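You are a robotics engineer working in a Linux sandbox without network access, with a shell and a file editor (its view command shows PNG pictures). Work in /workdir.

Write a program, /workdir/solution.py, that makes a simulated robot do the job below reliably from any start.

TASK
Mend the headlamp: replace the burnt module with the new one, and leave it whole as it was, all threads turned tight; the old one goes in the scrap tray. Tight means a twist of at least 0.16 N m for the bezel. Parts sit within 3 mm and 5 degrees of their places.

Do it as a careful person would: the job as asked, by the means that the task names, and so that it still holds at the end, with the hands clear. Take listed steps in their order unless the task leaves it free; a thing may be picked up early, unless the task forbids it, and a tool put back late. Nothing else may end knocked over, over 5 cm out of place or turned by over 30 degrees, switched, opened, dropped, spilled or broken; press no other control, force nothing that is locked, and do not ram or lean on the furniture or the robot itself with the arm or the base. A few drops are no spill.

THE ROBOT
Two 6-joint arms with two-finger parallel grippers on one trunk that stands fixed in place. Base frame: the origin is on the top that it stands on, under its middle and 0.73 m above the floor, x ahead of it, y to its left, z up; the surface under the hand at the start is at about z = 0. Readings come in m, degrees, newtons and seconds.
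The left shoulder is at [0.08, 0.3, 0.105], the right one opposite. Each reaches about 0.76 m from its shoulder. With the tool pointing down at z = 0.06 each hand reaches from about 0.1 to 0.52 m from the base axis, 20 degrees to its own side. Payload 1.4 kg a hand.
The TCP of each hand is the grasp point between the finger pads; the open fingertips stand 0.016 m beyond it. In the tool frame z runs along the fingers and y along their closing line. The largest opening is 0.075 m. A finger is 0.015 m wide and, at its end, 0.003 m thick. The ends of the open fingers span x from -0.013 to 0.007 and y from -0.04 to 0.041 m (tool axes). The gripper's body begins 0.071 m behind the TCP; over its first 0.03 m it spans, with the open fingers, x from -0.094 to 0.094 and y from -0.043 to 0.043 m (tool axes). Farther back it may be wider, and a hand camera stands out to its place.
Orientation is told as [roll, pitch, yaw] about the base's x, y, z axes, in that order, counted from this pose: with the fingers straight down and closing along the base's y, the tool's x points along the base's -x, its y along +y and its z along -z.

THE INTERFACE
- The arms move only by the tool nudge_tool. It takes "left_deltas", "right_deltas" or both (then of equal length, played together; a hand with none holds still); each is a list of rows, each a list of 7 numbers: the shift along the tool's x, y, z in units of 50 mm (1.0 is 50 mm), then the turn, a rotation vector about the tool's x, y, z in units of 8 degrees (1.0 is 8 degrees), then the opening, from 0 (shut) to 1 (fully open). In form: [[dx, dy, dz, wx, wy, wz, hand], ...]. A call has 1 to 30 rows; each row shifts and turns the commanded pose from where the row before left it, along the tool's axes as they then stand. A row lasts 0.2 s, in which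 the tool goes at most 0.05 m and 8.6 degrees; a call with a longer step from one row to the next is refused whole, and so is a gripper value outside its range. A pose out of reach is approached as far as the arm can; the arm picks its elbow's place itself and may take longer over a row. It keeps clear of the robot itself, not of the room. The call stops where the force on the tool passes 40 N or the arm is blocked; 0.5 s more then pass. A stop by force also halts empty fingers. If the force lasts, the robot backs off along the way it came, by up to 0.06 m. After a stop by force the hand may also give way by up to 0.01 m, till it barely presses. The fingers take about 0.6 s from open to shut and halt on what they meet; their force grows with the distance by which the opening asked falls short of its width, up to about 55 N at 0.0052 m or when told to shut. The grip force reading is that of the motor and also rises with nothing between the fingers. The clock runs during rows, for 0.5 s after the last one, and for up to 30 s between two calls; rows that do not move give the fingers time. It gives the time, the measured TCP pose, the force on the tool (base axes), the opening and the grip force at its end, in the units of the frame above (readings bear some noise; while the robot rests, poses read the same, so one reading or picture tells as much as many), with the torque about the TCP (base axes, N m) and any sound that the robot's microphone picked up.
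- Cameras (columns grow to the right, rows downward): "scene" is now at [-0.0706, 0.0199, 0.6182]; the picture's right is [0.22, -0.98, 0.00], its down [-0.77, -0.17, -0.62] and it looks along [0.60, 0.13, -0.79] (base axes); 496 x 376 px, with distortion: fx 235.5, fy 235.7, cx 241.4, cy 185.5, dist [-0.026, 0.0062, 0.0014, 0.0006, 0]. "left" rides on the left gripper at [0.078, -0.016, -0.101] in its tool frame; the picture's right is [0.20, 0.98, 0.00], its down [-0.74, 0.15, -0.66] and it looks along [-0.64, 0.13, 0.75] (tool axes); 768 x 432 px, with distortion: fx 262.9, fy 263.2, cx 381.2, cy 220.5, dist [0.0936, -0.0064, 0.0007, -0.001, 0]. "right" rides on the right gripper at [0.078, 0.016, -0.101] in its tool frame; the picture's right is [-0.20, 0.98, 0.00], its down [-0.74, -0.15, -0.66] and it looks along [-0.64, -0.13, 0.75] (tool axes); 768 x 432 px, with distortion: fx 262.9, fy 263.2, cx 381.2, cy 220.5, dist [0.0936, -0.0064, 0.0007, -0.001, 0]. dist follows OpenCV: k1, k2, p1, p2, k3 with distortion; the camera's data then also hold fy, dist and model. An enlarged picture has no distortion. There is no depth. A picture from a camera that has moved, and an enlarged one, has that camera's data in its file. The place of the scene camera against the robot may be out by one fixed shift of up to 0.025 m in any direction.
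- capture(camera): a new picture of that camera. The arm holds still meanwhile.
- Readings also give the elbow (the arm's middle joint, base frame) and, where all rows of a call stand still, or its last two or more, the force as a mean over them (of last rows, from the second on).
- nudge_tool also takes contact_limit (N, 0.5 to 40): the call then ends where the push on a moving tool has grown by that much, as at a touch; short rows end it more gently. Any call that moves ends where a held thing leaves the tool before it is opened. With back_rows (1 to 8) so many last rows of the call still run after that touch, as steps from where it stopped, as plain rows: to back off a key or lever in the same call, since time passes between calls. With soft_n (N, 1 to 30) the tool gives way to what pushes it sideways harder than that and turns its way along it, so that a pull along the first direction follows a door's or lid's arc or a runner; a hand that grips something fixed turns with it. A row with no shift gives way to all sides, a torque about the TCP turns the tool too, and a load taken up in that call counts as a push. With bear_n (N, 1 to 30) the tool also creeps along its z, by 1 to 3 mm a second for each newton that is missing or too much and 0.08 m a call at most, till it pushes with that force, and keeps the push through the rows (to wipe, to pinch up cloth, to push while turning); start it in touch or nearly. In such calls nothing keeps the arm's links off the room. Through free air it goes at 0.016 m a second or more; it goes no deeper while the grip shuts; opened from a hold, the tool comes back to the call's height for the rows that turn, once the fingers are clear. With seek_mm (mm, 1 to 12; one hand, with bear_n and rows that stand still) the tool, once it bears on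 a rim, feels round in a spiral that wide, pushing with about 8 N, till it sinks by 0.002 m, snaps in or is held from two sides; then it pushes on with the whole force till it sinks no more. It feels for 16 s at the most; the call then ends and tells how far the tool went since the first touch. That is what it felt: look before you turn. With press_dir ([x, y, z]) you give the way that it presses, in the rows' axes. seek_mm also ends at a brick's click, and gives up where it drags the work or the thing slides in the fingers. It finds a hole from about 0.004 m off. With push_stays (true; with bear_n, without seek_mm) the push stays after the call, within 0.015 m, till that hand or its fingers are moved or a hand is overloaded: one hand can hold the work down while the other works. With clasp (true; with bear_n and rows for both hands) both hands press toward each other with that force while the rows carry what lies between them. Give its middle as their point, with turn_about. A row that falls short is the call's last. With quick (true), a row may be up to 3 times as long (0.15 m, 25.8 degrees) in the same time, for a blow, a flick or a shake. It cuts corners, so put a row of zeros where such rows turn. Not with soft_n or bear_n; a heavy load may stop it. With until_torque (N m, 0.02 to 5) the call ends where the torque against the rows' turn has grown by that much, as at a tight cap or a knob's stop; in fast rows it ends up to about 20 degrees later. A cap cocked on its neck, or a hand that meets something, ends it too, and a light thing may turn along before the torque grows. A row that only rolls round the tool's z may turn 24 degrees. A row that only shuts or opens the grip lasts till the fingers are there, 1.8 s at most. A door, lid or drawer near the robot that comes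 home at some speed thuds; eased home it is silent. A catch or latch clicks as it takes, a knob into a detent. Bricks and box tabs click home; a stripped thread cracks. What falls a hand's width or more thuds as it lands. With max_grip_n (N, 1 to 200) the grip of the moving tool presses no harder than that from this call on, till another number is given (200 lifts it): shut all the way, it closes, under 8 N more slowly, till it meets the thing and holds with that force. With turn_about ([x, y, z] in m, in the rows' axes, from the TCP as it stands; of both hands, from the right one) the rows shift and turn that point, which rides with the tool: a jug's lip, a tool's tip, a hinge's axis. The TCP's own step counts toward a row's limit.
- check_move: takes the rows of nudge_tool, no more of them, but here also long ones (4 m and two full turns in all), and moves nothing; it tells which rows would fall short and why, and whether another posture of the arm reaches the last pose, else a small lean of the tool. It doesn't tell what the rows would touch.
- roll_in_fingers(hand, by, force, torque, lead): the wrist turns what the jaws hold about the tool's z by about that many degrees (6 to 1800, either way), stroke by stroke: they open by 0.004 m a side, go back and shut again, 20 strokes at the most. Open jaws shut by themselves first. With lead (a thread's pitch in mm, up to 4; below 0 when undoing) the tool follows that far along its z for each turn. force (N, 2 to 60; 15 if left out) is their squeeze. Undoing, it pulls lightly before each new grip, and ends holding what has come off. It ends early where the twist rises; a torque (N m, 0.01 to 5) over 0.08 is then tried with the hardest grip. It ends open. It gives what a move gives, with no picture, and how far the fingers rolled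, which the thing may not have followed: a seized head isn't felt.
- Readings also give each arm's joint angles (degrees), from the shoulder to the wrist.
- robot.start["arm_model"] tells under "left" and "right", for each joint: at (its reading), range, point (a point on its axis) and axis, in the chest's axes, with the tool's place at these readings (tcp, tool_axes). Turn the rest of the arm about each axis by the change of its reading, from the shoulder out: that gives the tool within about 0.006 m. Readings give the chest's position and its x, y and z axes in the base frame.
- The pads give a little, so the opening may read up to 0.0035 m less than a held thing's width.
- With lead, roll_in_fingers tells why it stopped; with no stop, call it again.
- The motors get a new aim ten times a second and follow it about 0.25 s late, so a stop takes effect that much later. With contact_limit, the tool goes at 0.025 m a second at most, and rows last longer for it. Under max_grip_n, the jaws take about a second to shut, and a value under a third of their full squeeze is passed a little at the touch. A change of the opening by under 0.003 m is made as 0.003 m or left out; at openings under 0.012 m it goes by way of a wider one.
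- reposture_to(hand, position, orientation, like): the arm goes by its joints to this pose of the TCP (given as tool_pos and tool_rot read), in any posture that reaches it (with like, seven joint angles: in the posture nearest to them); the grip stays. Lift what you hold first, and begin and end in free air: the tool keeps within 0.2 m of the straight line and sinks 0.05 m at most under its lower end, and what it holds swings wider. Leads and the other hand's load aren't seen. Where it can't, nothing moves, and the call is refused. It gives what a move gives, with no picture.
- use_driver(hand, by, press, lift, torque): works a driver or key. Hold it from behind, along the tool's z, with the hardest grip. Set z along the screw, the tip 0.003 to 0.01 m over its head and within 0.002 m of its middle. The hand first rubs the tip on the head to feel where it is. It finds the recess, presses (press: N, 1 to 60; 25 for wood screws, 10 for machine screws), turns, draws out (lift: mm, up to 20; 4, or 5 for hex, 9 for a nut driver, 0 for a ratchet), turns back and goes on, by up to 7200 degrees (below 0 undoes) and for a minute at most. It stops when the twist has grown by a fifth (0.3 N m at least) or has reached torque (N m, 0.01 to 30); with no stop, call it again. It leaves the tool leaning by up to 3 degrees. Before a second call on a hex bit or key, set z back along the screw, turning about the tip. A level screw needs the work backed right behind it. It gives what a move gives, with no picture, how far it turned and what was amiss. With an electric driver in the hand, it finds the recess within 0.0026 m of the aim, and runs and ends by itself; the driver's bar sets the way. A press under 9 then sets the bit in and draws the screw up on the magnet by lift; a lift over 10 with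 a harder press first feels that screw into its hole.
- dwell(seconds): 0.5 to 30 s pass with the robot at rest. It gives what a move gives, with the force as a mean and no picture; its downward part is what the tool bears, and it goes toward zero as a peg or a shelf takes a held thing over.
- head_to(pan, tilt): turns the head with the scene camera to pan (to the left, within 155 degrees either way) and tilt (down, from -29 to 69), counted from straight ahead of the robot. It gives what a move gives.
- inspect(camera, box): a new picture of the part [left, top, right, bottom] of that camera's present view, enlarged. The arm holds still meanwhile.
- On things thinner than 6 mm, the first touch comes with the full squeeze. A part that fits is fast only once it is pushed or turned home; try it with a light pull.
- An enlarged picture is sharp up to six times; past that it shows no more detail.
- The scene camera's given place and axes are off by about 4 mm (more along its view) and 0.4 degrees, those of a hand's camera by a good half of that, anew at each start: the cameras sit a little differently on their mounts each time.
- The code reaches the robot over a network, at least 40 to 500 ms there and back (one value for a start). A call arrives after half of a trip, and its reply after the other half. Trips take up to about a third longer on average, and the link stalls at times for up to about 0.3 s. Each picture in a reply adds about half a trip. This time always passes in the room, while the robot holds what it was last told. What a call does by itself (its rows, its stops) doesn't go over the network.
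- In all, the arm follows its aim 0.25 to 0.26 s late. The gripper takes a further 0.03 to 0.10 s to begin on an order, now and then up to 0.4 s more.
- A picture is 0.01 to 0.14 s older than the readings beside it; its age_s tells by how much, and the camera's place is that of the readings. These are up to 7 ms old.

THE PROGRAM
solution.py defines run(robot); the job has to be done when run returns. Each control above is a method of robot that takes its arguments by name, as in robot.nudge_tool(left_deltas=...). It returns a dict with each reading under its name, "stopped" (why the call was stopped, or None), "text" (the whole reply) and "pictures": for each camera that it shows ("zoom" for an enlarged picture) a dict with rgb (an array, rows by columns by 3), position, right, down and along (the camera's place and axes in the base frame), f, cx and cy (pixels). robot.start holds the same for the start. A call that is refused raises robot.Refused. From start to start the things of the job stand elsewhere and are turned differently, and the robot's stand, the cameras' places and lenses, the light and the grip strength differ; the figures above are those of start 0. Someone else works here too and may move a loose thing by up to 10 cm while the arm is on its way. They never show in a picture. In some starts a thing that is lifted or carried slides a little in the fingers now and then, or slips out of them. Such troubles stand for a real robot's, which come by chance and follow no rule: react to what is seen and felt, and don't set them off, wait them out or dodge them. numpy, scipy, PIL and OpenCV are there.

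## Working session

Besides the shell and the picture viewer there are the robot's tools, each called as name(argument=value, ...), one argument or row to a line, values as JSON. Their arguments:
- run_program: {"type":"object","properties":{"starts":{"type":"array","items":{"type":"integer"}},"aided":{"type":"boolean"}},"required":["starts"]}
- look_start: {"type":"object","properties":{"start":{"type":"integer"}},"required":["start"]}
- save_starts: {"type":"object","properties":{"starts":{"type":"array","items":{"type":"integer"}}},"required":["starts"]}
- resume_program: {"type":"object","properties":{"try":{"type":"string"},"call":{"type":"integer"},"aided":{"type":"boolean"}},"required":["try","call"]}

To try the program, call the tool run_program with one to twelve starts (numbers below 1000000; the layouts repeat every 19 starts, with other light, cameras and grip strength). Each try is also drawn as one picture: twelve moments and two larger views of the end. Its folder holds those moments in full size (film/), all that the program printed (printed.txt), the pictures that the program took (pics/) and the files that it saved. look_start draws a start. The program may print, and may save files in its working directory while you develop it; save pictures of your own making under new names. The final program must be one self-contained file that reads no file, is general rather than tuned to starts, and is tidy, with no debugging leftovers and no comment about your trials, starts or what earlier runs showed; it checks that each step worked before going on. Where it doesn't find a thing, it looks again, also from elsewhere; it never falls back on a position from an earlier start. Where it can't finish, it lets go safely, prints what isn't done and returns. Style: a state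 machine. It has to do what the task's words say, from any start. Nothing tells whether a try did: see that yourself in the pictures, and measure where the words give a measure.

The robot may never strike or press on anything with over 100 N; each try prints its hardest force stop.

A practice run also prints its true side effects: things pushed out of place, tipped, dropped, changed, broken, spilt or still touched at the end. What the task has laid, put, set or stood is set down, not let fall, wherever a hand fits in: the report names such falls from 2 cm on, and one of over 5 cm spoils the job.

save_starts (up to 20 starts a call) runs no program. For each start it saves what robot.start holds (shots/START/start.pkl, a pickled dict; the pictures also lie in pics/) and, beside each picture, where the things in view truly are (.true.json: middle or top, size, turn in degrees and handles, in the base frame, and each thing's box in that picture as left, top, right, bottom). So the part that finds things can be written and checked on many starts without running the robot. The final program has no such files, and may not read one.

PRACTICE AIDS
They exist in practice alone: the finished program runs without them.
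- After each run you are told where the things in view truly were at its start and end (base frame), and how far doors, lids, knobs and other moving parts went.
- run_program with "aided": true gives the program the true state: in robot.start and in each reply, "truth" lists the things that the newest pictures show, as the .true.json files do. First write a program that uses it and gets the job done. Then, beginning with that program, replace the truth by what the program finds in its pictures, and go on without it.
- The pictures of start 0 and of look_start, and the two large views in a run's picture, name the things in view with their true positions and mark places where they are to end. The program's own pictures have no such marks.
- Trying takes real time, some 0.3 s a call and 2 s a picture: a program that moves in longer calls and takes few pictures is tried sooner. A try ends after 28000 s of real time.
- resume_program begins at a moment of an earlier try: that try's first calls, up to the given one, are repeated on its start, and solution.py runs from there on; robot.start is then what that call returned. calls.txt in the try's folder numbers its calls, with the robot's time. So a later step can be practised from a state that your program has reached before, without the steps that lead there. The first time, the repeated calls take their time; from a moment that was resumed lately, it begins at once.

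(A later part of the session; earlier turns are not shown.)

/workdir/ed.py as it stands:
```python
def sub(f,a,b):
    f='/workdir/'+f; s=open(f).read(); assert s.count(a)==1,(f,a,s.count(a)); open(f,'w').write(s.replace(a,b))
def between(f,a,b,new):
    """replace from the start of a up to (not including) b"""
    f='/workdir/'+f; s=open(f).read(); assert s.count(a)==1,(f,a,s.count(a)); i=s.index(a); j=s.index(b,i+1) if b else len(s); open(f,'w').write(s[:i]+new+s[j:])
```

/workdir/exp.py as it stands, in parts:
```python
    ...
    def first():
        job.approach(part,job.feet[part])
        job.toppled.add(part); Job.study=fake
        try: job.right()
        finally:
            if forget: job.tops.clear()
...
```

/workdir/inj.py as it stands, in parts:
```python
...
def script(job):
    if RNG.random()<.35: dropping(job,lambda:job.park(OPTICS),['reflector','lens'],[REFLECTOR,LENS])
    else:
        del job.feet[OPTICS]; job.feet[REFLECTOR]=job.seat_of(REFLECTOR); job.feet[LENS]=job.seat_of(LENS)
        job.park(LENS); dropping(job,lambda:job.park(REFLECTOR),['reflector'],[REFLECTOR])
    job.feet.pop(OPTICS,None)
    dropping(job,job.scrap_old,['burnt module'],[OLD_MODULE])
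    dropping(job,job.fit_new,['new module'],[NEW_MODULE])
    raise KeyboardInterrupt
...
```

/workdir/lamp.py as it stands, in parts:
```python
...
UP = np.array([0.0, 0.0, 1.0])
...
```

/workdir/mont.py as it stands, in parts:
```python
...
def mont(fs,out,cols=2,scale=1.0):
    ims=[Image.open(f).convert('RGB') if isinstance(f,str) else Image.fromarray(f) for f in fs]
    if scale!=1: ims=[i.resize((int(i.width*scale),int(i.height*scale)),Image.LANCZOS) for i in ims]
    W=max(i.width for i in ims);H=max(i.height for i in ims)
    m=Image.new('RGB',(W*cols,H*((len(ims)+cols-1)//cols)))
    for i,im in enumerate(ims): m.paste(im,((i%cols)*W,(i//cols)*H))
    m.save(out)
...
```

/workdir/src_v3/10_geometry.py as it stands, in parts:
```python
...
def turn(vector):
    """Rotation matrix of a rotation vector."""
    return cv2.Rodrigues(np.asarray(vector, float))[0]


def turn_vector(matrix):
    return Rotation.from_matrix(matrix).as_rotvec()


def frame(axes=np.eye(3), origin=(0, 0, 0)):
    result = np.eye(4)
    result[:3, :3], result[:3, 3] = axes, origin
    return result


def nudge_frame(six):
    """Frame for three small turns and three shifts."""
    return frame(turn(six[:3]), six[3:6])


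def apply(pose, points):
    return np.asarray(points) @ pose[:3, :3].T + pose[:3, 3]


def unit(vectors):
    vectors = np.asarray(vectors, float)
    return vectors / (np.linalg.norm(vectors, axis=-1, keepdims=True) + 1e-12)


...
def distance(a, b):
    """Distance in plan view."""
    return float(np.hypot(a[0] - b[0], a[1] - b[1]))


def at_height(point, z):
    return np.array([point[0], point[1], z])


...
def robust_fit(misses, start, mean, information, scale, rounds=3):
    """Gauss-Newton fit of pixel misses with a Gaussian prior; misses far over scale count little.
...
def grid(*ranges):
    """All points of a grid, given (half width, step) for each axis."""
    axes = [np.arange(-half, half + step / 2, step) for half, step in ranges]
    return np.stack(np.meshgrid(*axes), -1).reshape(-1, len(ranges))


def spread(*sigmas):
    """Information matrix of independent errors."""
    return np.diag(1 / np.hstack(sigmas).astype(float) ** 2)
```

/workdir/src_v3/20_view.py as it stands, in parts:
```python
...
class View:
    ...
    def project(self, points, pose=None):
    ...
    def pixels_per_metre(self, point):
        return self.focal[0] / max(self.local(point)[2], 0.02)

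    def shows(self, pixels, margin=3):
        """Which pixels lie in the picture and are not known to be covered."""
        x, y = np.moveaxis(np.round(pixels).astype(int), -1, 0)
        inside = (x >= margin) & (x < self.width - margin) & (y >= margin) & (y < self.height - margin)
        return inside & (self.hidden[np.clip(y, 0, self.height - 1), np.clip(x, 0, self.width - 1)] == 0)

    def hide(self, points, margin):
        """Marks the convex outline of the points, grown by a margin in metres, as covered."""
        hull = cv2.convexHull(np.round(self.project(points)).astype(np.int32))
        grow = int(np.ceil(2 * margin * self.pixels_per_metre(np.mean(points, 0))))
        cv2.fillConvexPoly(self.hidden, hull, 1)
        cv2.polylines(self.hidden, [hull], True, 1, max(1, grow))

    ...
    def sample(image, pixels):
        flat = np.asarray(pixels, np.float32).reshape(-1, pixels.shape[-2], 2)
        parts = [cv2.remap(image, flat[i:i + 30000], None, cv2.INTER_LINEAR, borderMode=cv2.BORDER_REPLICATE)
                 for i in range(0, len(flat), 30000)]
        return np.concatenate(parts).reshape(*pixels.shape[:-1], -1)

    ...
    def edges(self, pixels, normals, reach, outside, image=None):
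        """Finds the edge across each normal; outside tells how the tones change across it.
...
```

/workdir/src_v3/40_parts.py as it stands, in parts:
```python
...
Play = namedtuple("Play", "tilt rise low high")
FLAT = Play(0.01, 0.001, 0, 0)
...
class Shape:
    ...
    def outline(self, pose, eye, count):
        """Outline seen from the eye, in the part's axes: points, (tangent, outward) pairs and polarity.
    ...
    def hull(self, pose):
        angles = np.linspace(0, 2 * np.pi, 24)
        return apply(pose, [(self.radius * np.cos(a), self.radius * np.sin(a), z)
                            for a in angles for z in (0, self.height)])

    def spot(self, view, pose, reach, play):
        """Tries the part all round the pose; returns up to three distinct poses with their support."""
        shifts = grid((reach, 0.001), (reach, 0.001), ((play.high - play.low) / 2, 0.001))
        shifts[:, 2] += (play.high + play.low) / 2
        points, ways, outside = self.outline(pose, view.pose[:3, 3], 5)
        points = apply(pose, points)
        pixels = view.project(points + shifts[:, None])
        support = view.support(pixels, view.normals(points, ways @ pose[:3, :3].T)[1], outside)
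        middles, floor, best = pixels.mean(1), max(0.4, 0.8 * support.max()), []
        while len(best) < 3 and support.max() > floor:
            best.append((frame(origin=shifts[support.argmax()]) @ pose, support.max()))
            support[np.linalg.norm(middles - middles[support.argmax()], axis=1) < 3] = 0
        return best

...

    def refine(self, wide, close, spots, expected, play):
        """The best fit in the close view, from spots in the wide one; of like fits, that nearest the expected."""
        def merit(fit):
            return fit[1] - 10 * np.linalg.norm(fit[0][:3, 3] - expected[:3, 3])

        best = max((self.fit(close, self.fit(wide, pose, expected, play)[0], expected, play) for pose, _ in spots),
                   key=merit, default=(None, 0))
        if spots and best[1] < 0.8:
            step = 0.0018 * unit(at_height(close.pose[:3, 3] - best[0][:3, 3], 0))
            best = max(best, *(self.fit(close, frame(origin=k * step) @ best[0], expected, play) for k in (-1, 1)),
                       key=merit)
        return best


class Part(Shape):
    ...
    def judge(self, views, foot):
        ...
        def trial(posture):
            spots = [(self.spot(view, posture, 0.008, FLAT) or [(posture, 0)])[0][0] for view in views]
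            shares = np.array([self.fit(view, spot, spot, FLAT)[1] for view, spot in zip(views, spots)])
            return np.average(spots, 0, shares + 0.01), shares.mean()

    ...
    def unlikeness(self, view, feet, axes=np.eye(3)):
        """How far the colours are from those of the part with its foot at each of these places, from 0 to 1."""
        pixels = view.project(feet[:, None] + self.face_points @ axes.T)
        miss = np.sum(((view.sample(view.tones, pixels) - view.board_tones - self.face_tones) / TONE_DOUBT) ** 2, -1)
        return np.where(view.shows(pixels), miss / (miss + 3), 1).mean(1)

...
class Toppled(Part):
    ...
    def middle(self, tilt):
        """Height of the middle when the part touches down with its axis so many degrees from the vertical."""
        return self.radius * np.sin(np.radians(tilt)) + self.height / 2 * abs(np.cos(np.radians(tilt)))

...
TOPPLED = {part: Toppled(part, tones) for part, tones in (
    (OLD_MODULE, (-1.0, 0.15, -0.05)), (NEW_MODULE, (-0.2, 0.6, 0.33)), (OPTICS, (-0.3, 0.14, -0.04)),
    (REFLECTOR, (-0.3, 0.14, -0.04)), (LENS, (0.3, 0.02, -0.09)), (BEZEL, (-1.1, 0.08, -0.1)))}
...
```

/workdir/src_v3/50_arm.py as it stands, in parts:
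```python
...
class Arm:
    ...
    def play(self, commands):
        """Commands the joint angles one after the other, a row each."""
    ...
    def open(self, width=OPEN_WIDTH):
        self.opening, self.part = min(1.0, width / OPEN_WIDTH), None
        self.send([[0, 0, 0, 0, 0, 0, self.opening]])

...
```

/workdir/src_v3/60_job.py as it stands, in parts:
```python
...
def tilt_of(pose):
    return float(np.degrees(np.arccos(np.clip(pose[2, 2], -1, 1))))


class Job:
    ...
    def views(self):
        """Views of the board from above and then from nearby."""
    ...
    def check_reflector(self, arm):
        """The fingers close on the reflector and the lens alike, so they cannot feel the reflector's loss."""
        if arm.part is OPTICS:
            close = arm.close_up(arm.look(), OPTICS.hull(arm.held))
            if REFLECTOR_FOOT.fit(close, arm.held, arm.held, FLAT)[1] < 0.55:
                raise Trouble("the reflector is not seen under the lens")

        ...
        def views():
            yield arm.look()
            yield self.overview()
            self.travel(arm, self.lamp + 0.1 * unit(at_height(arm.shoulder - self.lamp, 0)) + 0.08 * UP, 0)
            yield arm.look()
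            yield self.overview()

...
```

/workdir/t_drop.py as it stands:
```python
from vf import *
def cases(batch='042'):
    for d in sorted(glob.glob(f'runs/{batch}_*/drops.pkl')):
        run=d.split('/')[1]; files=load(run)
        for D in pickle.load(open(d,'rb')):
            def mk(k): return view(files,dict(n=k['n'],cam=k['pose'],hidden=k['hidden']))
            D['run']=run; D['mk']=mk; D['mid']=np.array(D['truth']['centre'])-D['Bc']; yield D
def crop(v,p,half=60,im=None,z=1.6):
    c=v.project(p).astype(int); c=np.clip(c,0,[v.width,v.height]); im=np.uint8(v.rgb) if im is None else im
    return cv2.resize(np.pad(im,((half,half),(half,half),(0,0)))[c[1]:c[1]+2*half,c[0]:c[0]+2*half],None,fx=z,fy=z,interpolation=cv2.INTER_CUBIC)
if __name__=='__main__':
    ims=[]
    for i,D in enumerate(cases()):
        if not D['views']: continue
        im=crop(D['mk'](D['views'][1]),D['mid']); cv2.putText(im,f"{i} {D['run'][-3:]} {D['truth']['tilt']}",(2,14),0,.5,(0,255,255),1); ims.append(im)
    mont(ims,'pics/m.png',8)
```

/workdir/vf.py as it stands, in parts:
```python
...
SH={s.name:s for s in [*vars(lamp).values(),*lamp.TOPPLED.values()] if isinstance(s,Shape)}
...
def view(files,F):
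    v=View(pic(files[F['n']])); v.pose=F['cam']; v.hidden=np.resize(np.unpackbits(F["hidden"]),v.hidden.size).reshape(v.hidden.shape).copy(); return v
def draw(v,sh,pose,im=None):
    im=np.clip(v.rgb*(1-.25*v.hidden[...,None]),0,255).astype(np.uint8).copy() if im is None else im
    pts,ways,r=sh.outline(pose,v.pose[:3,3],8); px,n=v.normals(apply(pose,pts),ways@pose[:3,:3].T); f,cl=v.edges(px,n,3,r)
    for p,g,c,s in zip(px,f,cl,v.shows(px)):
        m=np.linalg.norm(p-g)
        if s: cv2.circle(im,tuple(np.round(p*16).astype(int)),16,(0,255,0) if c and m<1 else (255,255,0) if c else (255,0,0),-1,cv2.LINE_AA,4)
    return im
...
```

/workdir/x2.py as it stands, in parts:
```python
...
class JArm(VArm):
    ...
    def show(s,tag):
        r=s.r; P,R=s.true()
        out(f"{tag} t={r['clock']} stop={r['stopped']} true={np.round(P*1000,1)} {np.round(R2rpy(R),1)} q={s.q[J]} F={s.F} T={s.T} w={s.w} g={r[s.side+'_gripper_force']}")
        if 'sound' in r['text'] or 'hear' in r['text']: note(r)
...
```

View /workdir/pics/m.png

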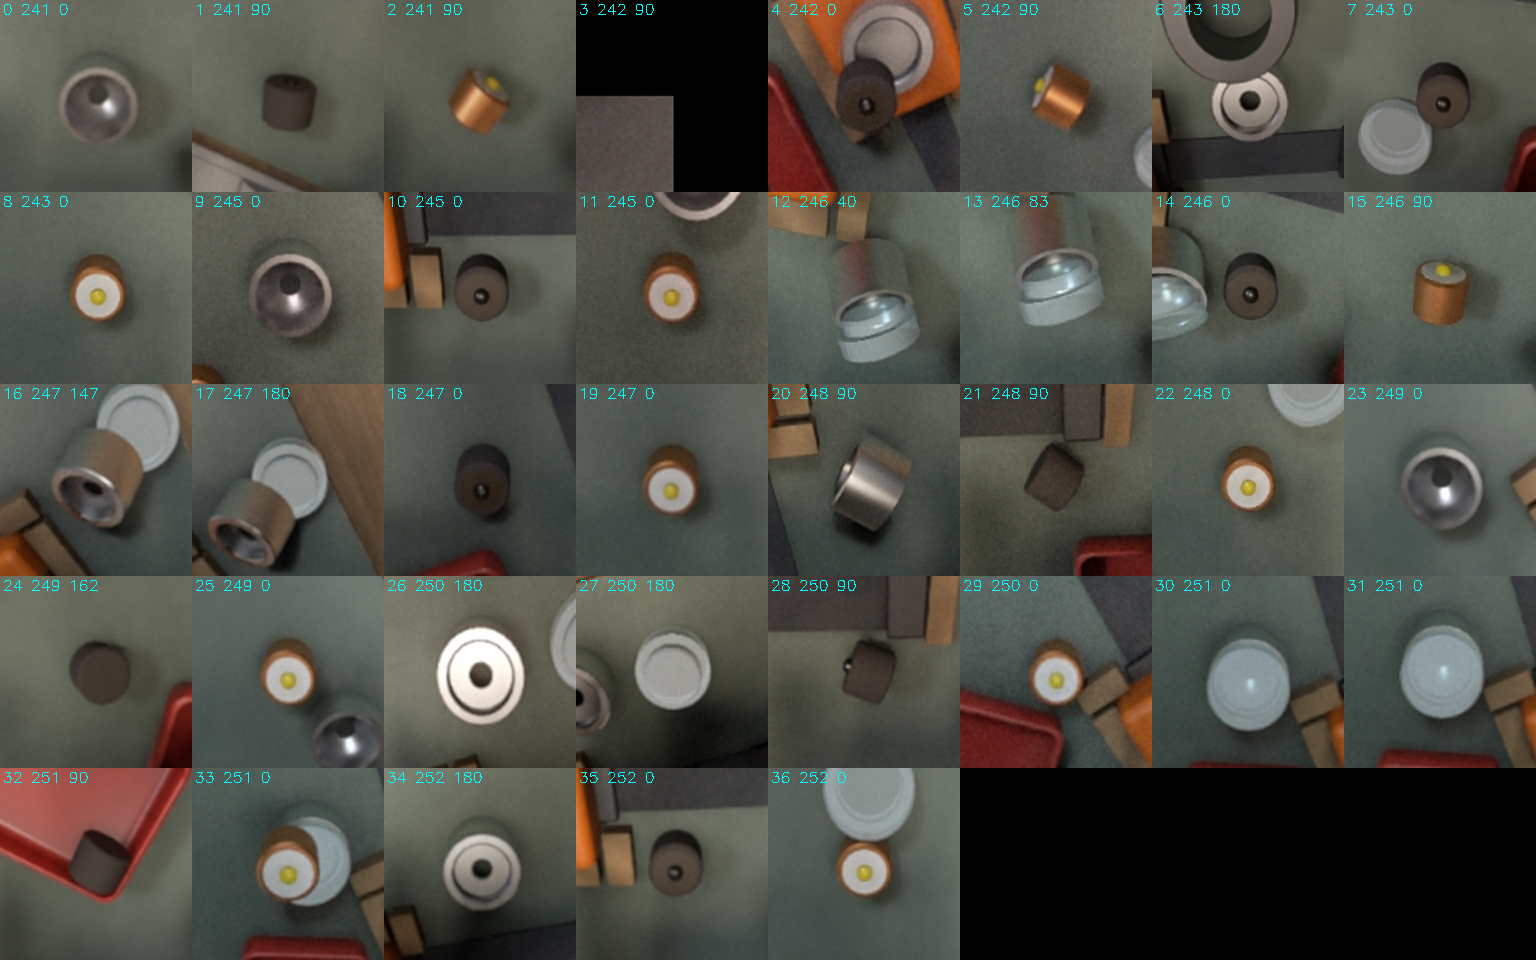

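```bash
cd /workdir && cat > t_chg.py <<'P'
from t_drop import *
NAME={'reflector':REFLECTOR,'lens':LENS,'burnt module':OLD_MODULE,'new module':NEW_MODULE}
def change(now,ref,part,feet):
    for n,f in feet: now.hide(SH[n].hull(frame(origin=f)),0.003)
    d=np.sqrt(sum(((a-b)**2).sum(-1) for a,b in zip(now.slopes,ref.slopes)))
    d=np.clip(d/EDGE_FLOOR/2-1,0,1)*(1-now.hidden)
    s=part.radius*now.pixels_per_metre(np.zeros(3))*.7
    return cv2.GaussianBlur(d.astype(np.float32),(0,0),s)
if __name__=='__main__':
    ims=[]; first={}
    for i,D in enumerate(cases()):
        part=NAME[D['name']]; first.setdefault(D['run'],D); F=first[D['run']]
        now,ref=D['mk'](D['over']),F['mk'](F['ref'])
        feet=[(n,f) for n,f in D['feet'].items() if n!=part.name]+[('bezel',D['feet']['neck']),('new module',F['feet']['new module'])]
        c=change(now,ref,part,feet)
        places=grid((.26,.002),(.34,.002),(0,1))+[0,0,.012+part.radius]; px=now.project(places); val=now.sample(c,px)[:,0]*(now.shows(px)|True)
        res=[]
        for k in range(3):
            b=val.argmax(); res.append(f"{val[b]:.2f}@{distance(places[b],D['mid'])*1000:.0f}"); val[np.linalg.norm(places-places[b],axis=1)<.03]=0
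        print(i,D['run'][-3:],D['name'][:5],D['truth']['tilt'],*res)
        if str(i) in sys.argv[1:]: ims+=[np.uint8(now.rgb),np.uint8(np.dstack([np.clip(c*400,0,255)]*3))]
    if ims: mont(ims,'pics/m.png',4)
P
python3 t_chg.py 6 12 17 27
```

```text
Traceback (most recent call last):
  File "/workdir/t_chg.py", line 16, in <module>
    places=grid((.26,.002),(.34,.002),(0,1))+[0,0,.012+part.radius]; px=now.project(places); val=now.sample(c,px)[:,0]*(now.shows(px)|True)
                                                                                                 ~~~~~~~~~~^^^^^^
  File "/workdir/lamp.py", line 231, in sample
    parts = [cv2.remap(image, flat[i:i + 30000], None, cv2.INTER_LINEAR, borderMode=cv2.BORDER_REPLICATE)
             ~~~~~~~~~^^^^^^^^^^^^^^^^^^^^^^^^^^^^^^^^^^^^^^^^^^^^^^^^^^^^^^^^^^^^^^^^^^^^^^^^^^^^^^^^^^^
cv2.error: OpenCV(4.12.0) /io/opencv/modules/imgproc/src/imgwarp.cpp:1713: error: (-215:Assertion failed) dst.cols < SHRT_MAX && dst.rows < SHRT_MAX && src.cols < SHRT_MAX && src.rows < SHRT_MAX in function 'remap'
```

View /workdir/pics/m.png

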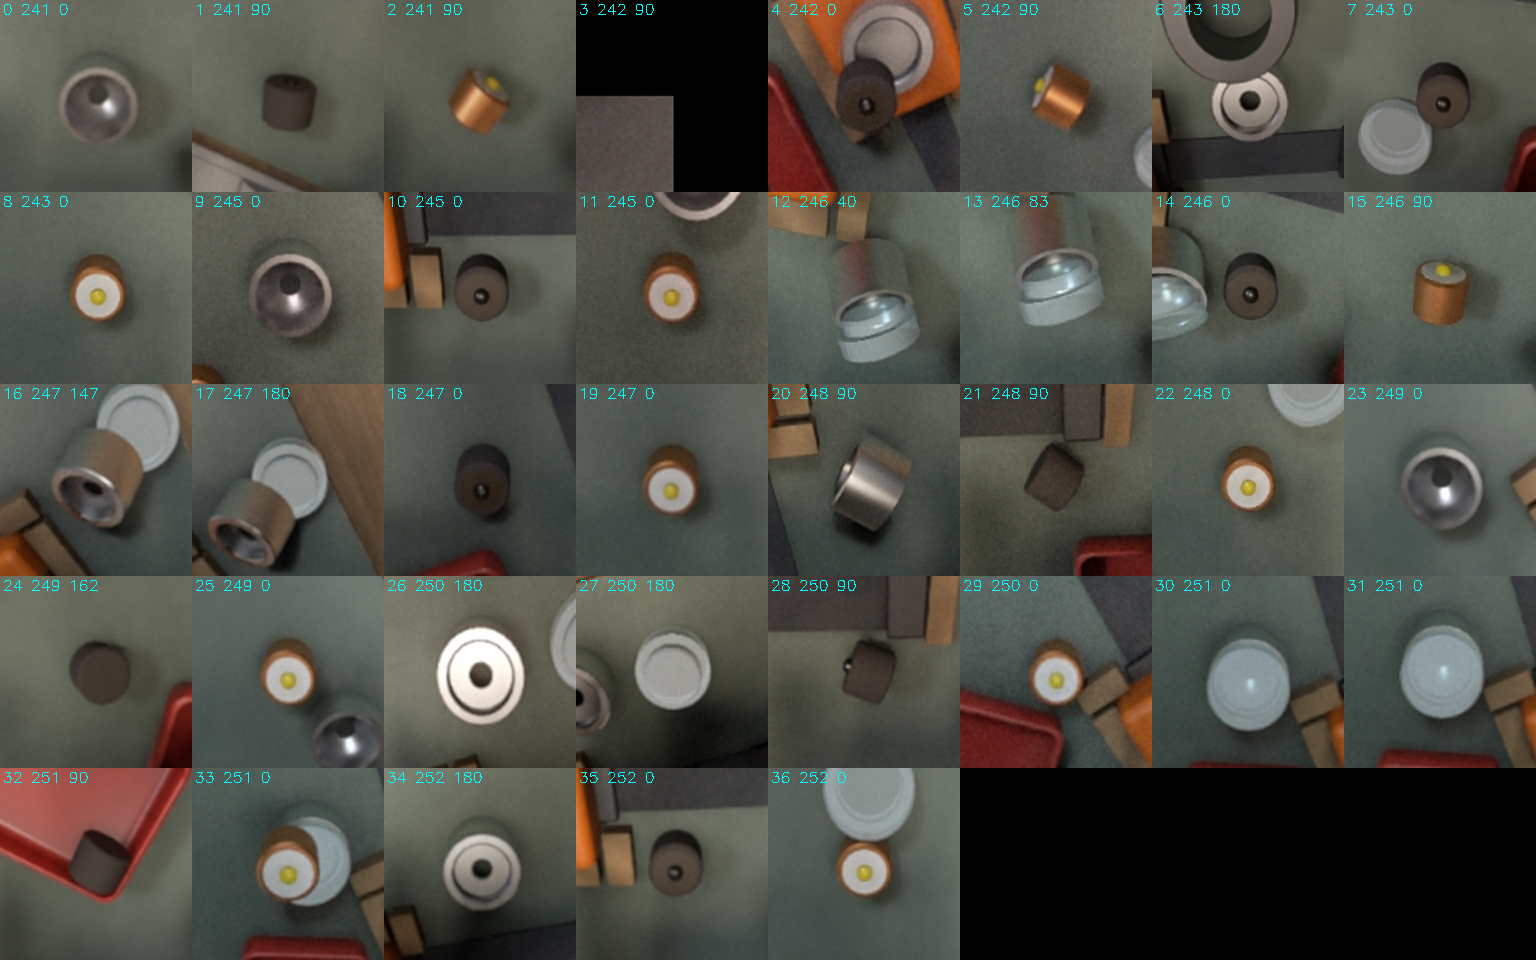

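```bash
cd /workdir && sed -i 's/val=now.sample(c,px)\[:,0\]\*(now.shows(px)|True)/val=now.sample(c,px[:,None])[:,0,0]/' t_chg.py && python3 t_chg.py 6 12 17 27
```

```text
0 241 refle 0 0.77@347 0.67@1 0.53@354
1 241 burnt 90 0.88@240 0.86@4 0.59@376
2 241 new m 90 0.92@2 0.87@428 0.60@436
3 242 refle 90 0.53@1101 0.52@1101 0.40@1078
4 242 burnt 0 0.16@108 0.11@47 0.09@61
5 242 new m 90 0.90@4 0.68@317 0.67@296
6 243 refle 180 0.41@14 0.09@32 0.09@24
7 243 burnt 0 0.76@8 0.36@146 0.33@80
8 243 new m 0 0.90@2 0.35@123 0.35@176
9 245 refle 0 0.75@2 0.36@33 0.33@28
10 245 burnt 0 0.88@4 0.27@32 0.26@26
11 245 new m 0 0.91@4 0.27@26 0.24@130
12 246 refle 40 0.82@3 0.67@28 0.65@32
13 246 lens 83 0.35@43 0.26@31 0.21@119
14 246 burnt 0 0.88@5 0.65@33 0.38@60
15 246 new m 90 0.92@1 0.62@113 0.43@31
16 247 refle 147 0.86@4 0.73@357 0.60@33
17 247 lens 180 0.73@365 0.59@340 0.58@384
18 247 burnt 0 0.83@6 0.81@449 0.58@430
19 247 new m 0 0.88@4 0.88@317 0.77@302
20 248 refle 90 0.83@1 0.36@354 0.31@342
21 248 burnt 90 0.85@6 0.50@461 0.35@452
22 248 new m 0 0.92@3 0.59@394 0.59@368
23 249 refle 0 0.69@1 0.33@29 0.26@31
24 249 burnt 162 0.74@11 0.37@19 0.21@256
25 249 new m 0 0.91@2 0.22@28 0.21@32
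26 250 refle 180 0.74@30 0.42@46 0.42@12
27 250 lens 180 0.42@16 0.25@14 0.17@30
28 250 burnt 90 0.86@217 0.85@206 0.84@8
29 250 new m 0 0.94@2 0.85@68 0.85@114
30 251 refle 0 0.51@12 0.29@18 0.21@26
31 251 lens 0 0.11@311 0.11@335 0.07@28
32 251 burnt 90 0.92@0 0.44@449 0.41@375
33 251 new m 0 0.58@34 0.41@424 0.35@60
34 252 refle 180 0.74@1 0.29@29 0.23@423
35 252 burnt 0 0.87@4 0.33@145 0.27@459
36 252 new m 0 0.76@5 0.37@384 0.37@405
```

```bash
cd /workdir && python3 t_chg.py 0 1 19 28 >/dev/null
```

```text
(no output)
```

View /workdir/pics/m.png

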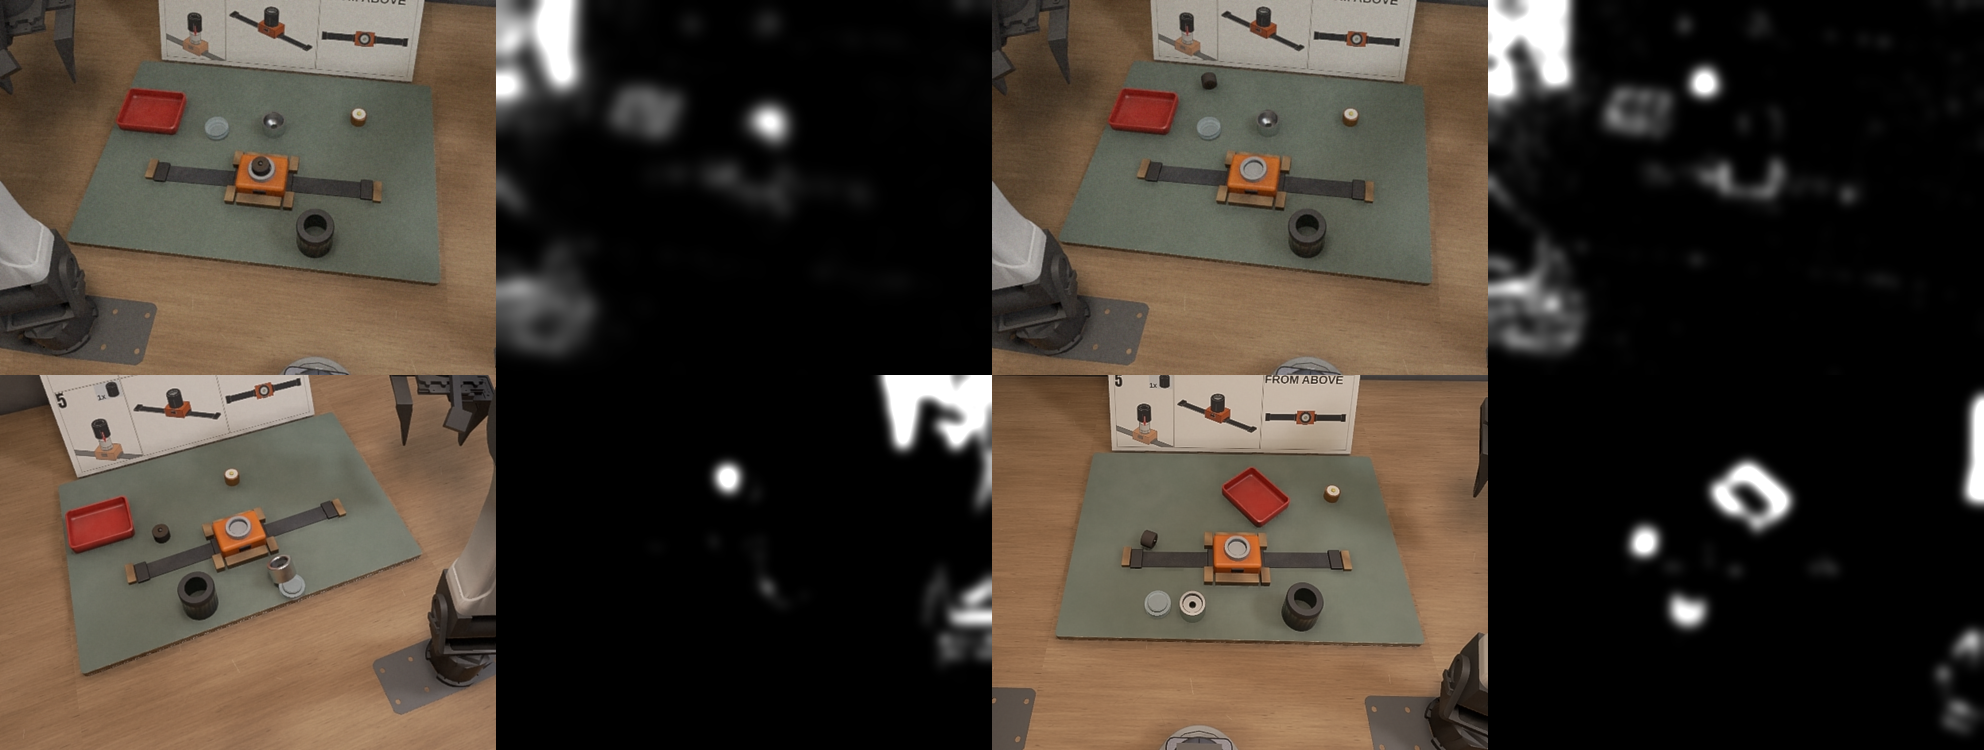

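```bash
cd /workdir && cat > /tmp/e1.py <<'P'
from ed import *
f='src/40_parts.py'
between(f,'    def spot(self','    def refine(self','''    def support(self, view, pose, shifts):
        """How well the outline lies on the view's edges with the pose shifted in each of these ways."""
        points, ways, outside = self.outline(pose, view.pose[:3, 3], 5)
        points = apply(pose, points)
        normals = view.normals(points, ways @ pose[:3, :3].T)[1]
        return view.support(view.project(points + shifts[:, None]), normals, outside)

    def spot(self, view, pose, reach, play):
        """Tries the part all round the pose; returns up to three distinct poses with their support."""
        shifts = grid((reach, 0.001), (reach, 0.001), ((play.high - play.low) / 2, 0.001))
        shifts[:, 2] += (play.high + play.low) / 2
        support, middles = self.support(view, pose, shifts), view.project(self.hull(pose).mean(0) + shifts)
        floor, best = max(0.4, 0.8 * support.max()), []
        while len(best) < 3 and support.max() > floor:
            best.append((frame(origin=shifts[support.argmax()]) @ pose, support.max()))
            support[np.linalg.norm(middles - middles[support.argmax()], axis=1) < 3] = 0
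        return best

    def tie(self, view, pose, reach):
        """Ties the outline to the edges near it; returns the misses for any pose, and how many points can show."""
        points, ways, outside = self.outline(pose, view.pose[:3, 3], 14)
        pixels, normals = view.normals(apply(pose, points), ways @ pose[:3, :3].T)
        found, clear = view.edges(pixels, normals, reach, outside)
        return (lambda moved: np.sum((view.project(apply(moved, points)) - found) * normals, 1)[clear],
                max(view.shows(pixels).sum(), 0.3 * len(pixels)))

    def fit(self, views, pose, expected, play):
        """Draws the outline from the pose onto the edges; returns the new pose and the share that lies on them."""
        information = spread(play.tilt, play.tilt, 1e-3, 0.05, 0.05, play.rise)
        start = np.linalg.inv(expected) @ pose
        values, scale = np.r_[turn_vector(start[:3, :3]), start[:3, 3]], views[0].pixels_per_metre(pose[:3, 3]) / 1000
        for reach in np.maximum(2, scale * np.array([1.4, 1.1, 0.8, 0.5, 0.3])):
            ties, shown = zip(*(self.tie(view, expected @ nudge_frame(values), reach) for view in views))
            values, _, miss = robust_fit(lambda x: np.hstack([tie(expected @ nudge_frame(x)) for tie in ties]),
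                                         values, np.zeros(6), information, reach / 2.5)
        return expected @ nudge_frame(values), np.sum(np.abs(miss) < reach / 2) / sum(shown)

''')
sub(f,'''self.fit(close, self.fit(wide, pose, expected, play)[0], expected, play) for pose, _ in spots),
                   key=merit''','''self.fit([close], self.fit([wide], pose, expected, play)[0], expected, play)
                    for pose, _ in spots), key=merit''')
sub(f,'*(self.fit(close, frame','*(self.fit([close], frame')
sub(f,'self.fit(view, spot, spot, FLAT)','self.fit([view], spot, spot, FLAT)')
sub('src/60_job.py','REFLECTOR_FOOT.fit(close,','REFLECTOR_FOOT.fit([close],')
P
cat ed.py; PYTHONPATH=. python3 /tmp/e1.py && python3 build.py
cat > t_free.py <<'P'
from t_chg import *
import time
LOOSE=Play(.3,.02,0,0)
def leans():
    return [turn(h*UP)@turn([0,np.radians(t),0]) for t,n in ((0,1),(18,6),(36,10),(54,14),(72,18),(90,20)) for h in np.arange(n)*2*np.pi/n if t<90 or h<3.1]
def locate(sh,views,foot,zr=.012):
    shifts=grid((.012,.002),(.012,.002),(zr,.002))+[0,0,zr]; tr=[]
    for ax in leans():
        pose=frame(ax,foot+sh.middle(tilt_of(frame(ax)))*UP)
        s=sum(sh.support(v,pose,shifts) for v in views)/len(views)-2*shifts[:,2]
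        tr.append((s.max(),frame(origin=shifts[s.argmax()])@pose))
    tr.sort(key=lambda t:-t[0])
    fits=[sh.fit(views,p,p,LOOSE) for _,p in tr[:8]]
    return max(fits,key=lambda f:f[1]),tr[0][0]
if __name__=='__main__':
    rng=np.random.default_rng(0); ims=[]
    for i,D in enumerate(cases()):
        if i==3 or (sys.argv[1:] and str(i) not in sys.argv[1:]): continue
        part=NAME[D['name']]; vs=[D['mk'](k) for k in D['views']]; t=time.time()
        foot=at_height(D['mid']+rng.uniform(-.007,.007,3),.012)
        (p,share),s=locate(TOPPLED[part],vs,foot,.02 if i in(4,33) else .008)
        print(i,D['name'][:5],'true',D['truth']['tilt'],'| %.0f'%min(tilt_of(p),180-tilt_of(p)),'err',(p[:3,3]-D['mid'])*1000,'share %.2f sup %.2f %.1fs'%(share,s,time.time()-t),flush=True)
        im=crop(vs[1],D['mid'],im=draw(vs[1],TOPPLED[part],p)); cv2.putText(im,f"{i}",(2,14),0,.5,(0,255,255),1); ims.append(im)
    mont(ims,'pics/m.png',8)
P
python3 t_free.py
```

```text
def sub(f,a,b):
    f='/workdir/'+f; s=open(f).read(); assert s.count(a)==1,(f,a,s.count(a)); open(f,'w').write(s.replace(a,b))
def between(f,a,b,new):
    """replace from the start of a up to (not including) b"""
    f='/workdir/'+f; s=open(f).read(); assert s.count(a)==1,(f,a,s.count(a)); i=s.index(a); j=s.index(b,i+1) if b else len(s); open(f,'w').write(s[:i]+new+s[j:])
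0 refle true 0 | 1 err [ 0.56  0.48 -0.11] share 0.80 sup 0.69 3.2s
1 burnt true 90 | 89 err [ 1.74  0.79 -0.17] share 0.62 sup 0.63 2.7s
2 new m true 90 | 87 err [ 1.54 -0.98 -0.4 ] share 0.72 sup 0.72 2.7s
4 burnt true 0 | 3 err [ 0.12 -0.17 -3.61] share 0.74 sup 0.60 5.9s
5 new m true 90 | 85 err [-1.2   1.93 -0.28] share 0.54 sup 0.69 2.8s
6 refle true 180 | 2 err [-0.33  0.46 -1.18] share 0.63 sup 0.68 3.2s
7 burnt true 0 | 3 err [ 0.77  0.8  -2.75] share 0.73 sup 0.75 2.7s
8 new m true 0 | 4 err [ 0.17  0.6  -2.22] share 0.67 sup 0.83 2.6s
9 refle true 0 | 1 err [-0.27 -0.52 -0.37] share 0.85 sup 0.62 3.2s
10 burnt true 0 | 3 err [ 0.5   0.33 -2.56] share 0.81 sup 0.78 2.7s
11 new m true 0 | 5 err [ 0.81 -1.04 -2.76] share 0.62 sup 0.84 2.6s
12 refle true 40 | 38 err [-0.1   1.42  0.11] share 0.80 sup 0.57 3.1s
13 lens true 83 | 38 err [ -7.37  -2.57 -12.57] share 0.62 sup 0.48 3.0s
14 burnt true 0 | 2 err [-0.06  0.24 -2.19] share 0.77 sup 0.72 2.6s
15 new m true 90 | 88 err [ 1.74 -0.66 -1.6 ] share 0.63 sup 0.71 2.6s
16 refle true 147 | 32 err [ 0.24 -0.9  -2.26] share 0.57 sup 0.62 3.2s
17 lens true 180 | 8 err [0.1  0.32 0.91] share 0.52 sup 0.54 3.0s
18 burnt true 0 | 3 err [-0.43  0.03 -2.64] share 0.67 sup 0.75 2.5s
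19 new m true 0 | 4 err [ 0.59 -0.03 -0.72] share 0.59 sup 0.83 2.4s
20 refle true 90 | 90 err [-0.7   0.41 -0.53] share 0.66 sup 0.52 2.8s
21 burnt true 90 | 90 err [-1.59 -1.63 -0.48] share 0.67 sup 0.64 2.5s
22 new m true 0 | 4 err [ 0.79 -0.52 -2.21] share 0.70 sup 0.85 2.3s
23 refle true 0 | 1 err [ 0.31 -0.06 -0.  ] share 0.84 sup 0.67 3.0s
24 burnt true 162 | 16 err [-0.24  1.15 -0.8 ] share 0.69 sup 0.71 2.4s
25 new m true 0 | 3 err [ 0.62 -0.37 -0.1 ] share 0.56 sup 0.84 2.5s
26 refle true 180 | 4 err [-1.08 -0.09  0.16] share 0.57 sup 0.68 3.0s
27 lens true 180 | 2 err [-1.42 -0.12 -3.48] share 0.65 sup 0.79 2.8s
28 burnt true 90 | 89 err [-0.73  0.83 -0.34] share 0.63 sup 0.62 2.3s
29 new m true 0 | 4 err [ 0.43  0.26 -0.67] share 0.63 sup 0.84 2.3s
30 refle true 0 | 2 err [0.49 0.15 8.49] share 0.72 sup 0.69 2.8s
31 lens true 0 | 2 err [-0.42  0.49 -0.55] share 0.72 sup 0.76 2.7s
32 burnt true 90 | 87 err [-1.04 -0.35 -2.31] share 0.65 sup 0.76 2.4s
33 new m true 0 | 3 err [ 1.23 -0.28 -3.03] share 0.75 sup 0.75 5.2s
34 refle true 180 | 2 err [-0.96  0.03  0.41] share 0.69 sup 0.75 2.7s
35 burnt true 0 | 4 err [-0.38  1.55 -2.18] share 0.71 sup 0.74 2.3s
36 new m true 0 | 4 err [ 0.41 -0.14 -1.19] share 0.62 sup 0.80 2.4s
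```

```bash
cd /workdir && cat > t_free2.py <<'P'
from t_free import *
rng=np.random.default_rng(0); res=[]
for i,D in enumerate(cases()):
    if i in(3,13): continue
    part=NAME[D['name']] if i!=30 else OPTICS; vs=[D['mk'](k) for k in D['views']]; sh=TOPPLED[part]
    foot=at_height(D['mid']+rng.uniform(-.007,.007,3),.012)
    (p,share),s=locate(sh,vs,foot,.02 if i in(4,33) else .006)
    res.append((i,p,share))
    o=[]
    for flip in (np.eye(3),FINGERS_DOWN):
        q=p@frame(flip)@frame(origin=-part.height/2*UP)
        sees=[v for v in vs if unit(v.pose[:3,3]-p[:3,3])@q[:3,2]>.2]
        if not sees: o.append('   -   '); continue
        r,s2=part.fit(sees,q,q,STANDING)
        o.append('n%d sh %.2f dz %.1f top %.2f wall %.2f'%(len(sees),s2,(r-q)[:3,3]@q[:3,2]*1000,np.mean([part.unlikeness(v,q[None,:3,3],q[:3,:3]) for v in sees]),np.mean([sh.unlikeness(v,q[None,:3,3]+(part.height-part.radius)*q[:3,2],q[:3,:3]) for v in sees])))
    print(i,D['name'][:5],D['truth']['tilt'],'%.2f'%share,(p[:3,2]*10).round(),'|',*o,sep='  ',flush=True)
pickle.dump(res,open('free.pkl','wb'))
P
python3 t_free2.py
```

```text
0  refle  0  0.80  [-0. -0. 10.]  |  n4 sh 0.66 dz 0.1 top 0.34 wall 0.17     -   
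1  burnt  90  0.62  [9. 3. 0.]  |     -     n2 sh 0.72 dz 0.4 top 0.20 wall 0.26
2  new m  90  0.72  [-8.  6. -0.]  |  n2 sh 0.60 dz 0.1 top 0.70 wall 0.84     -   
4  burnt  0  0.74  [-0.  0. 10.]  |  n4 sh 0.62 dz 1.4 top 0.23 wall 0.55     -   
5  new m  90  0.54  [-2. 10.  1.]  |  n2 sh 0.44 dz -0.9 top 0.86 wall 0.61  n1 sh 0.44 dz 0.6 top 0.52 wall 0.89
6  refle  180  0.63  [ 0.  0. 10.]  |  n4 sh 0.41 dz -0.2 top 0.40 wall 0.41     -   
7  burnt  0  0.73  [-1.  0. 10.]  |  n4 sh 0.68 dz 1.7 top 0.34 wall 0.63     -   
8  new m  0  0.67  [-0. -0. 10.]  |  n4 sh 0.72 dz 1.6 top 0.29 wall 0.91     -   
9  refle  0  0.85  [-0.  0. 10.]  |  n4 sh 0.80 dz -0.1 top 0.31 wall 0.16     -   
10  burnt  0  0.81  [-1. -0. 10.]  |  n4 sh 0.67 dz 1.8 top 0.33 wall 0.62     -   
11  new m  0  0.62  [-1.  1. 10.]  |  n4 sh 0.71 dz 2.0 top 0.26 wall 0.91     -   
12  refle  40  0.80  [5. 3. 8.]  |  n4 sh 0.69 dz -0.2 top 0.57 wall 0.61     -   
14  burnt  0  0.73  [-0.  0. 10.]  |  n4 sh 0.74 dz 2.0 top 0.37 wall 0.65     -   
15  new m  90  0.63  [10.  0.  0.]  |     -     n2 sh 0.70 dz 0.4 top 0.67 wall 0.86
16  refle  147  0.59  [5. 1. 8.]  |  n4 sh 0.52 dz -0.8 top 0.36 wall 0.32     -   
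17  lens  180  0.50  [ 1.  2. 10.]  |  n4 sh 0.34 dz -0.1 top 0.29 wall 0.30     -   
18  burnt  0  0.58  [-0.  1. 10.]  |  n4 sh 0.60 dz 1.8 top 0.19 wall 0.57     -   
19  new m  0  0.60  [-1. -0. 10.]  |  n4 sh 0.64 dz 1.3 top 0.21 wall 0.91     -   
20  refle  90  0.65  [-8.  6.  0.]  |  n1 sh 0.68 dz -2.0 top 0.29 wall 0.42  n1 sh 0.47 dz -0.4 top 0.26 wall 0.18
21  burnt  90  0.68  [ 6.  8. -0.]  |  n1 sh 0.56 dz -0.1 top 0.59 wall 0.46  n2 sh 0.76 dz 0.4 top 0.29 wall 0.20
22  new m  0  0.69  [-1. -0. 10.]  |  n4 sh 0.75 dz 1.5 top 0.28 wall 0.91     -   
23  refle  0  0.84  [-0.  0. 10.]  |  n4 sh 0.77 dz -0.2 top 0.30 wall 0.15     -   
24  burnt  162  0.71  [-2.  2. 10.]  |  n4 sh 0.49 dz 1.6 top 0.28 wall 0.44     -   
25  new m  0  0.56  [-1. -0. 10.]  |  n4 sh 0.61 dz 1.3 top 0.23 wall 0.91     -   
26  refle  180  0.57  [-3.  0. 10.]  |  n4 sh 0.55 dz -0.4 top 0.57 wall 0.65     -   
27  lens  180  0.63  [-1. -0. 10.]  |  n4 sh 0.54 dz -1.4 top 0.02 wall 0.01     -   
28  burnt  90  0.59  [4. 9. 0.]  |  n2 sh 0.59 dz 0.4 top 0.52 wall 0.43  n1 sh 0.79 dz 0.0 top 0.16 wall 0.12
29  new m  0  0.62  [ 0. -1. 10.]  |  n4 sh 0.63 dz 0.9 top 0.25 wall 0.91     -   
30  refle  0  0.74  [ 0. -0. 10.]  |  n4 sh 0.75 dz -0.1 top 0.04 wall 0.69     -   
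31  lens  0  0.71  [ 0. -0. 10.]  |  n4 sh 0.82 dz -0.2 top 0.04 wall 0.04     -   
32  burnt  90  0.70  [-9.  5. -1.]  |  n2 sh 0.60 dz 1.9 top 0.70 wall 0.82     -   
33  new m  0  0.74  [-0. -0. 10.]  |  n4 sh 0.80 dz 1.8 top 0.28 wall 0.91     -   
34  refle  180  0.66  [ 0.  0. 10.]  |  n4 sh 0.47 dz 0.5 top 0.40 wall 0.49     -   
35  burnt  0  0.68  [ 0.  1. 10.]  |  n4 sh 0.54 dz 1.6 top 0.27 wall 0.49     -   
36  new m  0  0.61  [-0. -1. 10.]  |  n4 sh 0.69 dz 1.1 top 0.23 wall 0.91     -   
```

```bash
cd /workdir && cat > t_chg2.py <<'P'
from t_chg import *
def novelty(now,ref,size,k=2,dog=1):
    a,b=(np.dstack(v.slopes) for v in (now,ref))
    new=np.minimum(np.linalg.norm(a,axis=-1),np.linalg.norm(a-b,axis=-1))
    new=np.float32(np.clip(new/EDGE_FLOOR/k-1,0,1)*(1-now.hidden))
    s=size*now.pixels_per_metre(np.zeros(3))
    return cv2.GaussianBlur(new,(0,0),.7*s)-dog*cv2.GaussianBlur(new,(0,0),2*s)
first={}; rng=np.random.default_rng(1)
for i,D in enumerate(cases()):
    part=NAME[D['name']]; first.setdefault(D['run'],D); F=first[D['run']]
    now,ref=D['mk'](D['over']),F['mk'](F['ref'])
    for n,f in [(n,f) for n,f in D['feet'].items() if n!=part.name and not(i in(13,17,27,31) and n=='reflector and lens')]+[('bezel',D['feet']['neck'])]: now.hide(SH[n].hull(frame(origin=f)),0.003)
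    places=grid((.26,.002),(.34,.002),(0,1))+[0,0,.012]; places=places[places[:,0]<.18]; res=[]
    un=TOPPLED[part].unlikeness(now,places)
    for k,dog,wu in((2,1,0),(3,1,0),(2,1,.3)):
        val=now.sample(novelty(now,ref,part.radius,k,dog),now.project(places+part.radius*UP)[:,None])[:,0,0]-wu*un-.5*np.linalg.norm(places-D['feet']['neck'],axis=1)
        for j in range(2):
            b=val.argmax(); res.append(f"{val[b]:.2f}@{distance(places[b],D['mid'])*1000:.0f}".ljust(9)); val[np.linalg.norm(places-places[b],axis=1)<.03]=-9
        res.append('|')
    print(i,D['run'][-3:],D['name'][:5],str(D['truth']['tilt']).ljust(3),*res)
P
python3 t_chg2.py
```

```text
0 241 refle 0   0.45@3    0.14@344  | 0.34@4    0.05@345  | 0.42@2    0.02@349  |
1 241 burnt 90  0.51@4    0.23@232  | 0.46@4    0.13@232  | 0.43@6    0.10@234  |
2 241 new m 90  0.58@2    0.24@424  | 0.57@2    0.16@424  | 0.46@5    -0.01@424 |
3 242 refle 90  0.15@1105 0.13@1103 | 0.08@1103 0.07@1101 | -0.05@1265 -0.06@1107 |
4 242 burnt 0   0.06@47   0.05@108  | -0.01@43  -0.02@24  | -0.12@36  -0.18@143 |
5 242 new m 90  0.55@6    0.21@296  | 0.55@4    0.15@297  | 0.46@1    -0.06@295 |
6 243 refle 180 0.27@14   -0.01@77  | 0.24@14   -0.02@102 | 0.23@16   -0.06@38  |
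7 243 burnt 0   0.51@8    0.24@146  | 0.45@8    0.06@146  | 0.43@11   0.03@147  |
8 243 new m 0   0.57@2    0.24@123  | 0.56@2    0.07@174  | 0.41@5    0.04@122  |
9 245 refle 0   0.47@1    0.16@31   | 0.38@4    0.11@26   | 0.45@2    0.02@28   |
10 245 burnt 0   0.54@4    0.08@32   | 0.49@6    0.06@24   | 0.44@6    -0.16@35  |
11 245 new m 0   0.59@2    0.15@129  | 0.57@4    0.04@129  | 0.39@4    -0.03@126 |
12 246 refle 40  0.50@3    0.36@28   | 0.42@6    0.32@24   | 0.46@3    0.21@28   |
13 246 lens 83  0.17@46   0.13@31   | 0.10@41   0.09@33   | 0.08@35   0.01@49   |
14 246 burnt 0   0.52@5    0.31@50   | 0.47@7    0.23@43   | 0.42@11   0.11@48   |
15 246 new m 90  0.57@1    0.38@111  | 0.55@1    0.31@109  | 0.49@9    0.14@104  |
16 247 refle 147 0.51@1    0.29@31   | 0.40@3    0.24@27   | 0.44@3    0.18@28   |
17 247 lens 180 0.28@19   0.12@346  | 0.17@17   0.08@343  | 0.22@13   -0.05@31  |
18 247 burnt 0   0.52@6    0.23@439  | 0.46@8    0.19@437  | 0.44@10   0.08@444  |
19 247 new m 0   0.59@4    0.23@304  | 0.57@4    0.21@304  | 0.41@10   -0.01@304 |
20 248 refle 90  0.55@1    0.10@29   | 0.50@2    0.08@28   | 0.44@4    0.05@27   |
21 248 burnt 90  0.51@8    0.12@449  | 0.47@8    0.03@22   | 0.45@8    -0.08@449 |
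22 248 new m 0   0.56@3    0.18@371  | 0.54@3    0.11@370  | 0.40@5    -0.09@187 |
23 249 refle 0   0.48@1    0.14@29   | 0.40@3    0.06@27   | 0.45@1    0.02@29   |
24 249 burnt 162 0.46@11   0.12@19   | 0.43@11   0.10@19   | 0.38@11   -0.07@255 |
25 249 new m 0   0.58@2    0.10@135  | 0.56@2    0.01@136  | 0.40@4    -0.09@135 |
26 250 refle 180 0.40@32   0.19@48   | 0.33@27   0.11@48   | 0.35@35   0.14@5    |
27 250 lens 180 0.23@16   0.08@14   | 0.14@14   0.05@16   | 0.20@12   -0.04@18  |
28 250 burnt 90  0.51@8    0.42@219  | 0.45@8    0.39@221  | 0.44@8    0.15@142  |
29 250 new m 0   0.52@2    0.40@119  | 0.53@2    0.38@119  | 0.35@7    0.14@88   |
30 251 refle 0   0.32@12   0.11@20   | 0.23@9    0.07@24   | 0.21@18   -0.02@18  |
31 251 lens 0   0.02@33   -0.00@26  | -0.01@34  -0.01@26  | -0.09@35  -0.12@95  |
32 251 burnt 90  0.50@2    0.24@77   | 0.48@2    0.11@157  | 0.31@4    0.03@376  |
33 251 new m 0   0.38@34   0.23@109  | 0.35@34   0.12@109  | 0.12@34   0.04@109  |
34 252 refle 180 0.47@1    0.09@94   | 0.42@3    0.05@27   | 0.38@6    0.05@25   |
35 252 burnt 0   0.54@4    0.11@74   | 0.51@6    0.03@24   | 0.42@6    -0.13@45  |
36 252 new m 0   0.52@5    0.11@135  | 0.50@4    0.01@135  | 0.31@4    -0.08@138 |
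```

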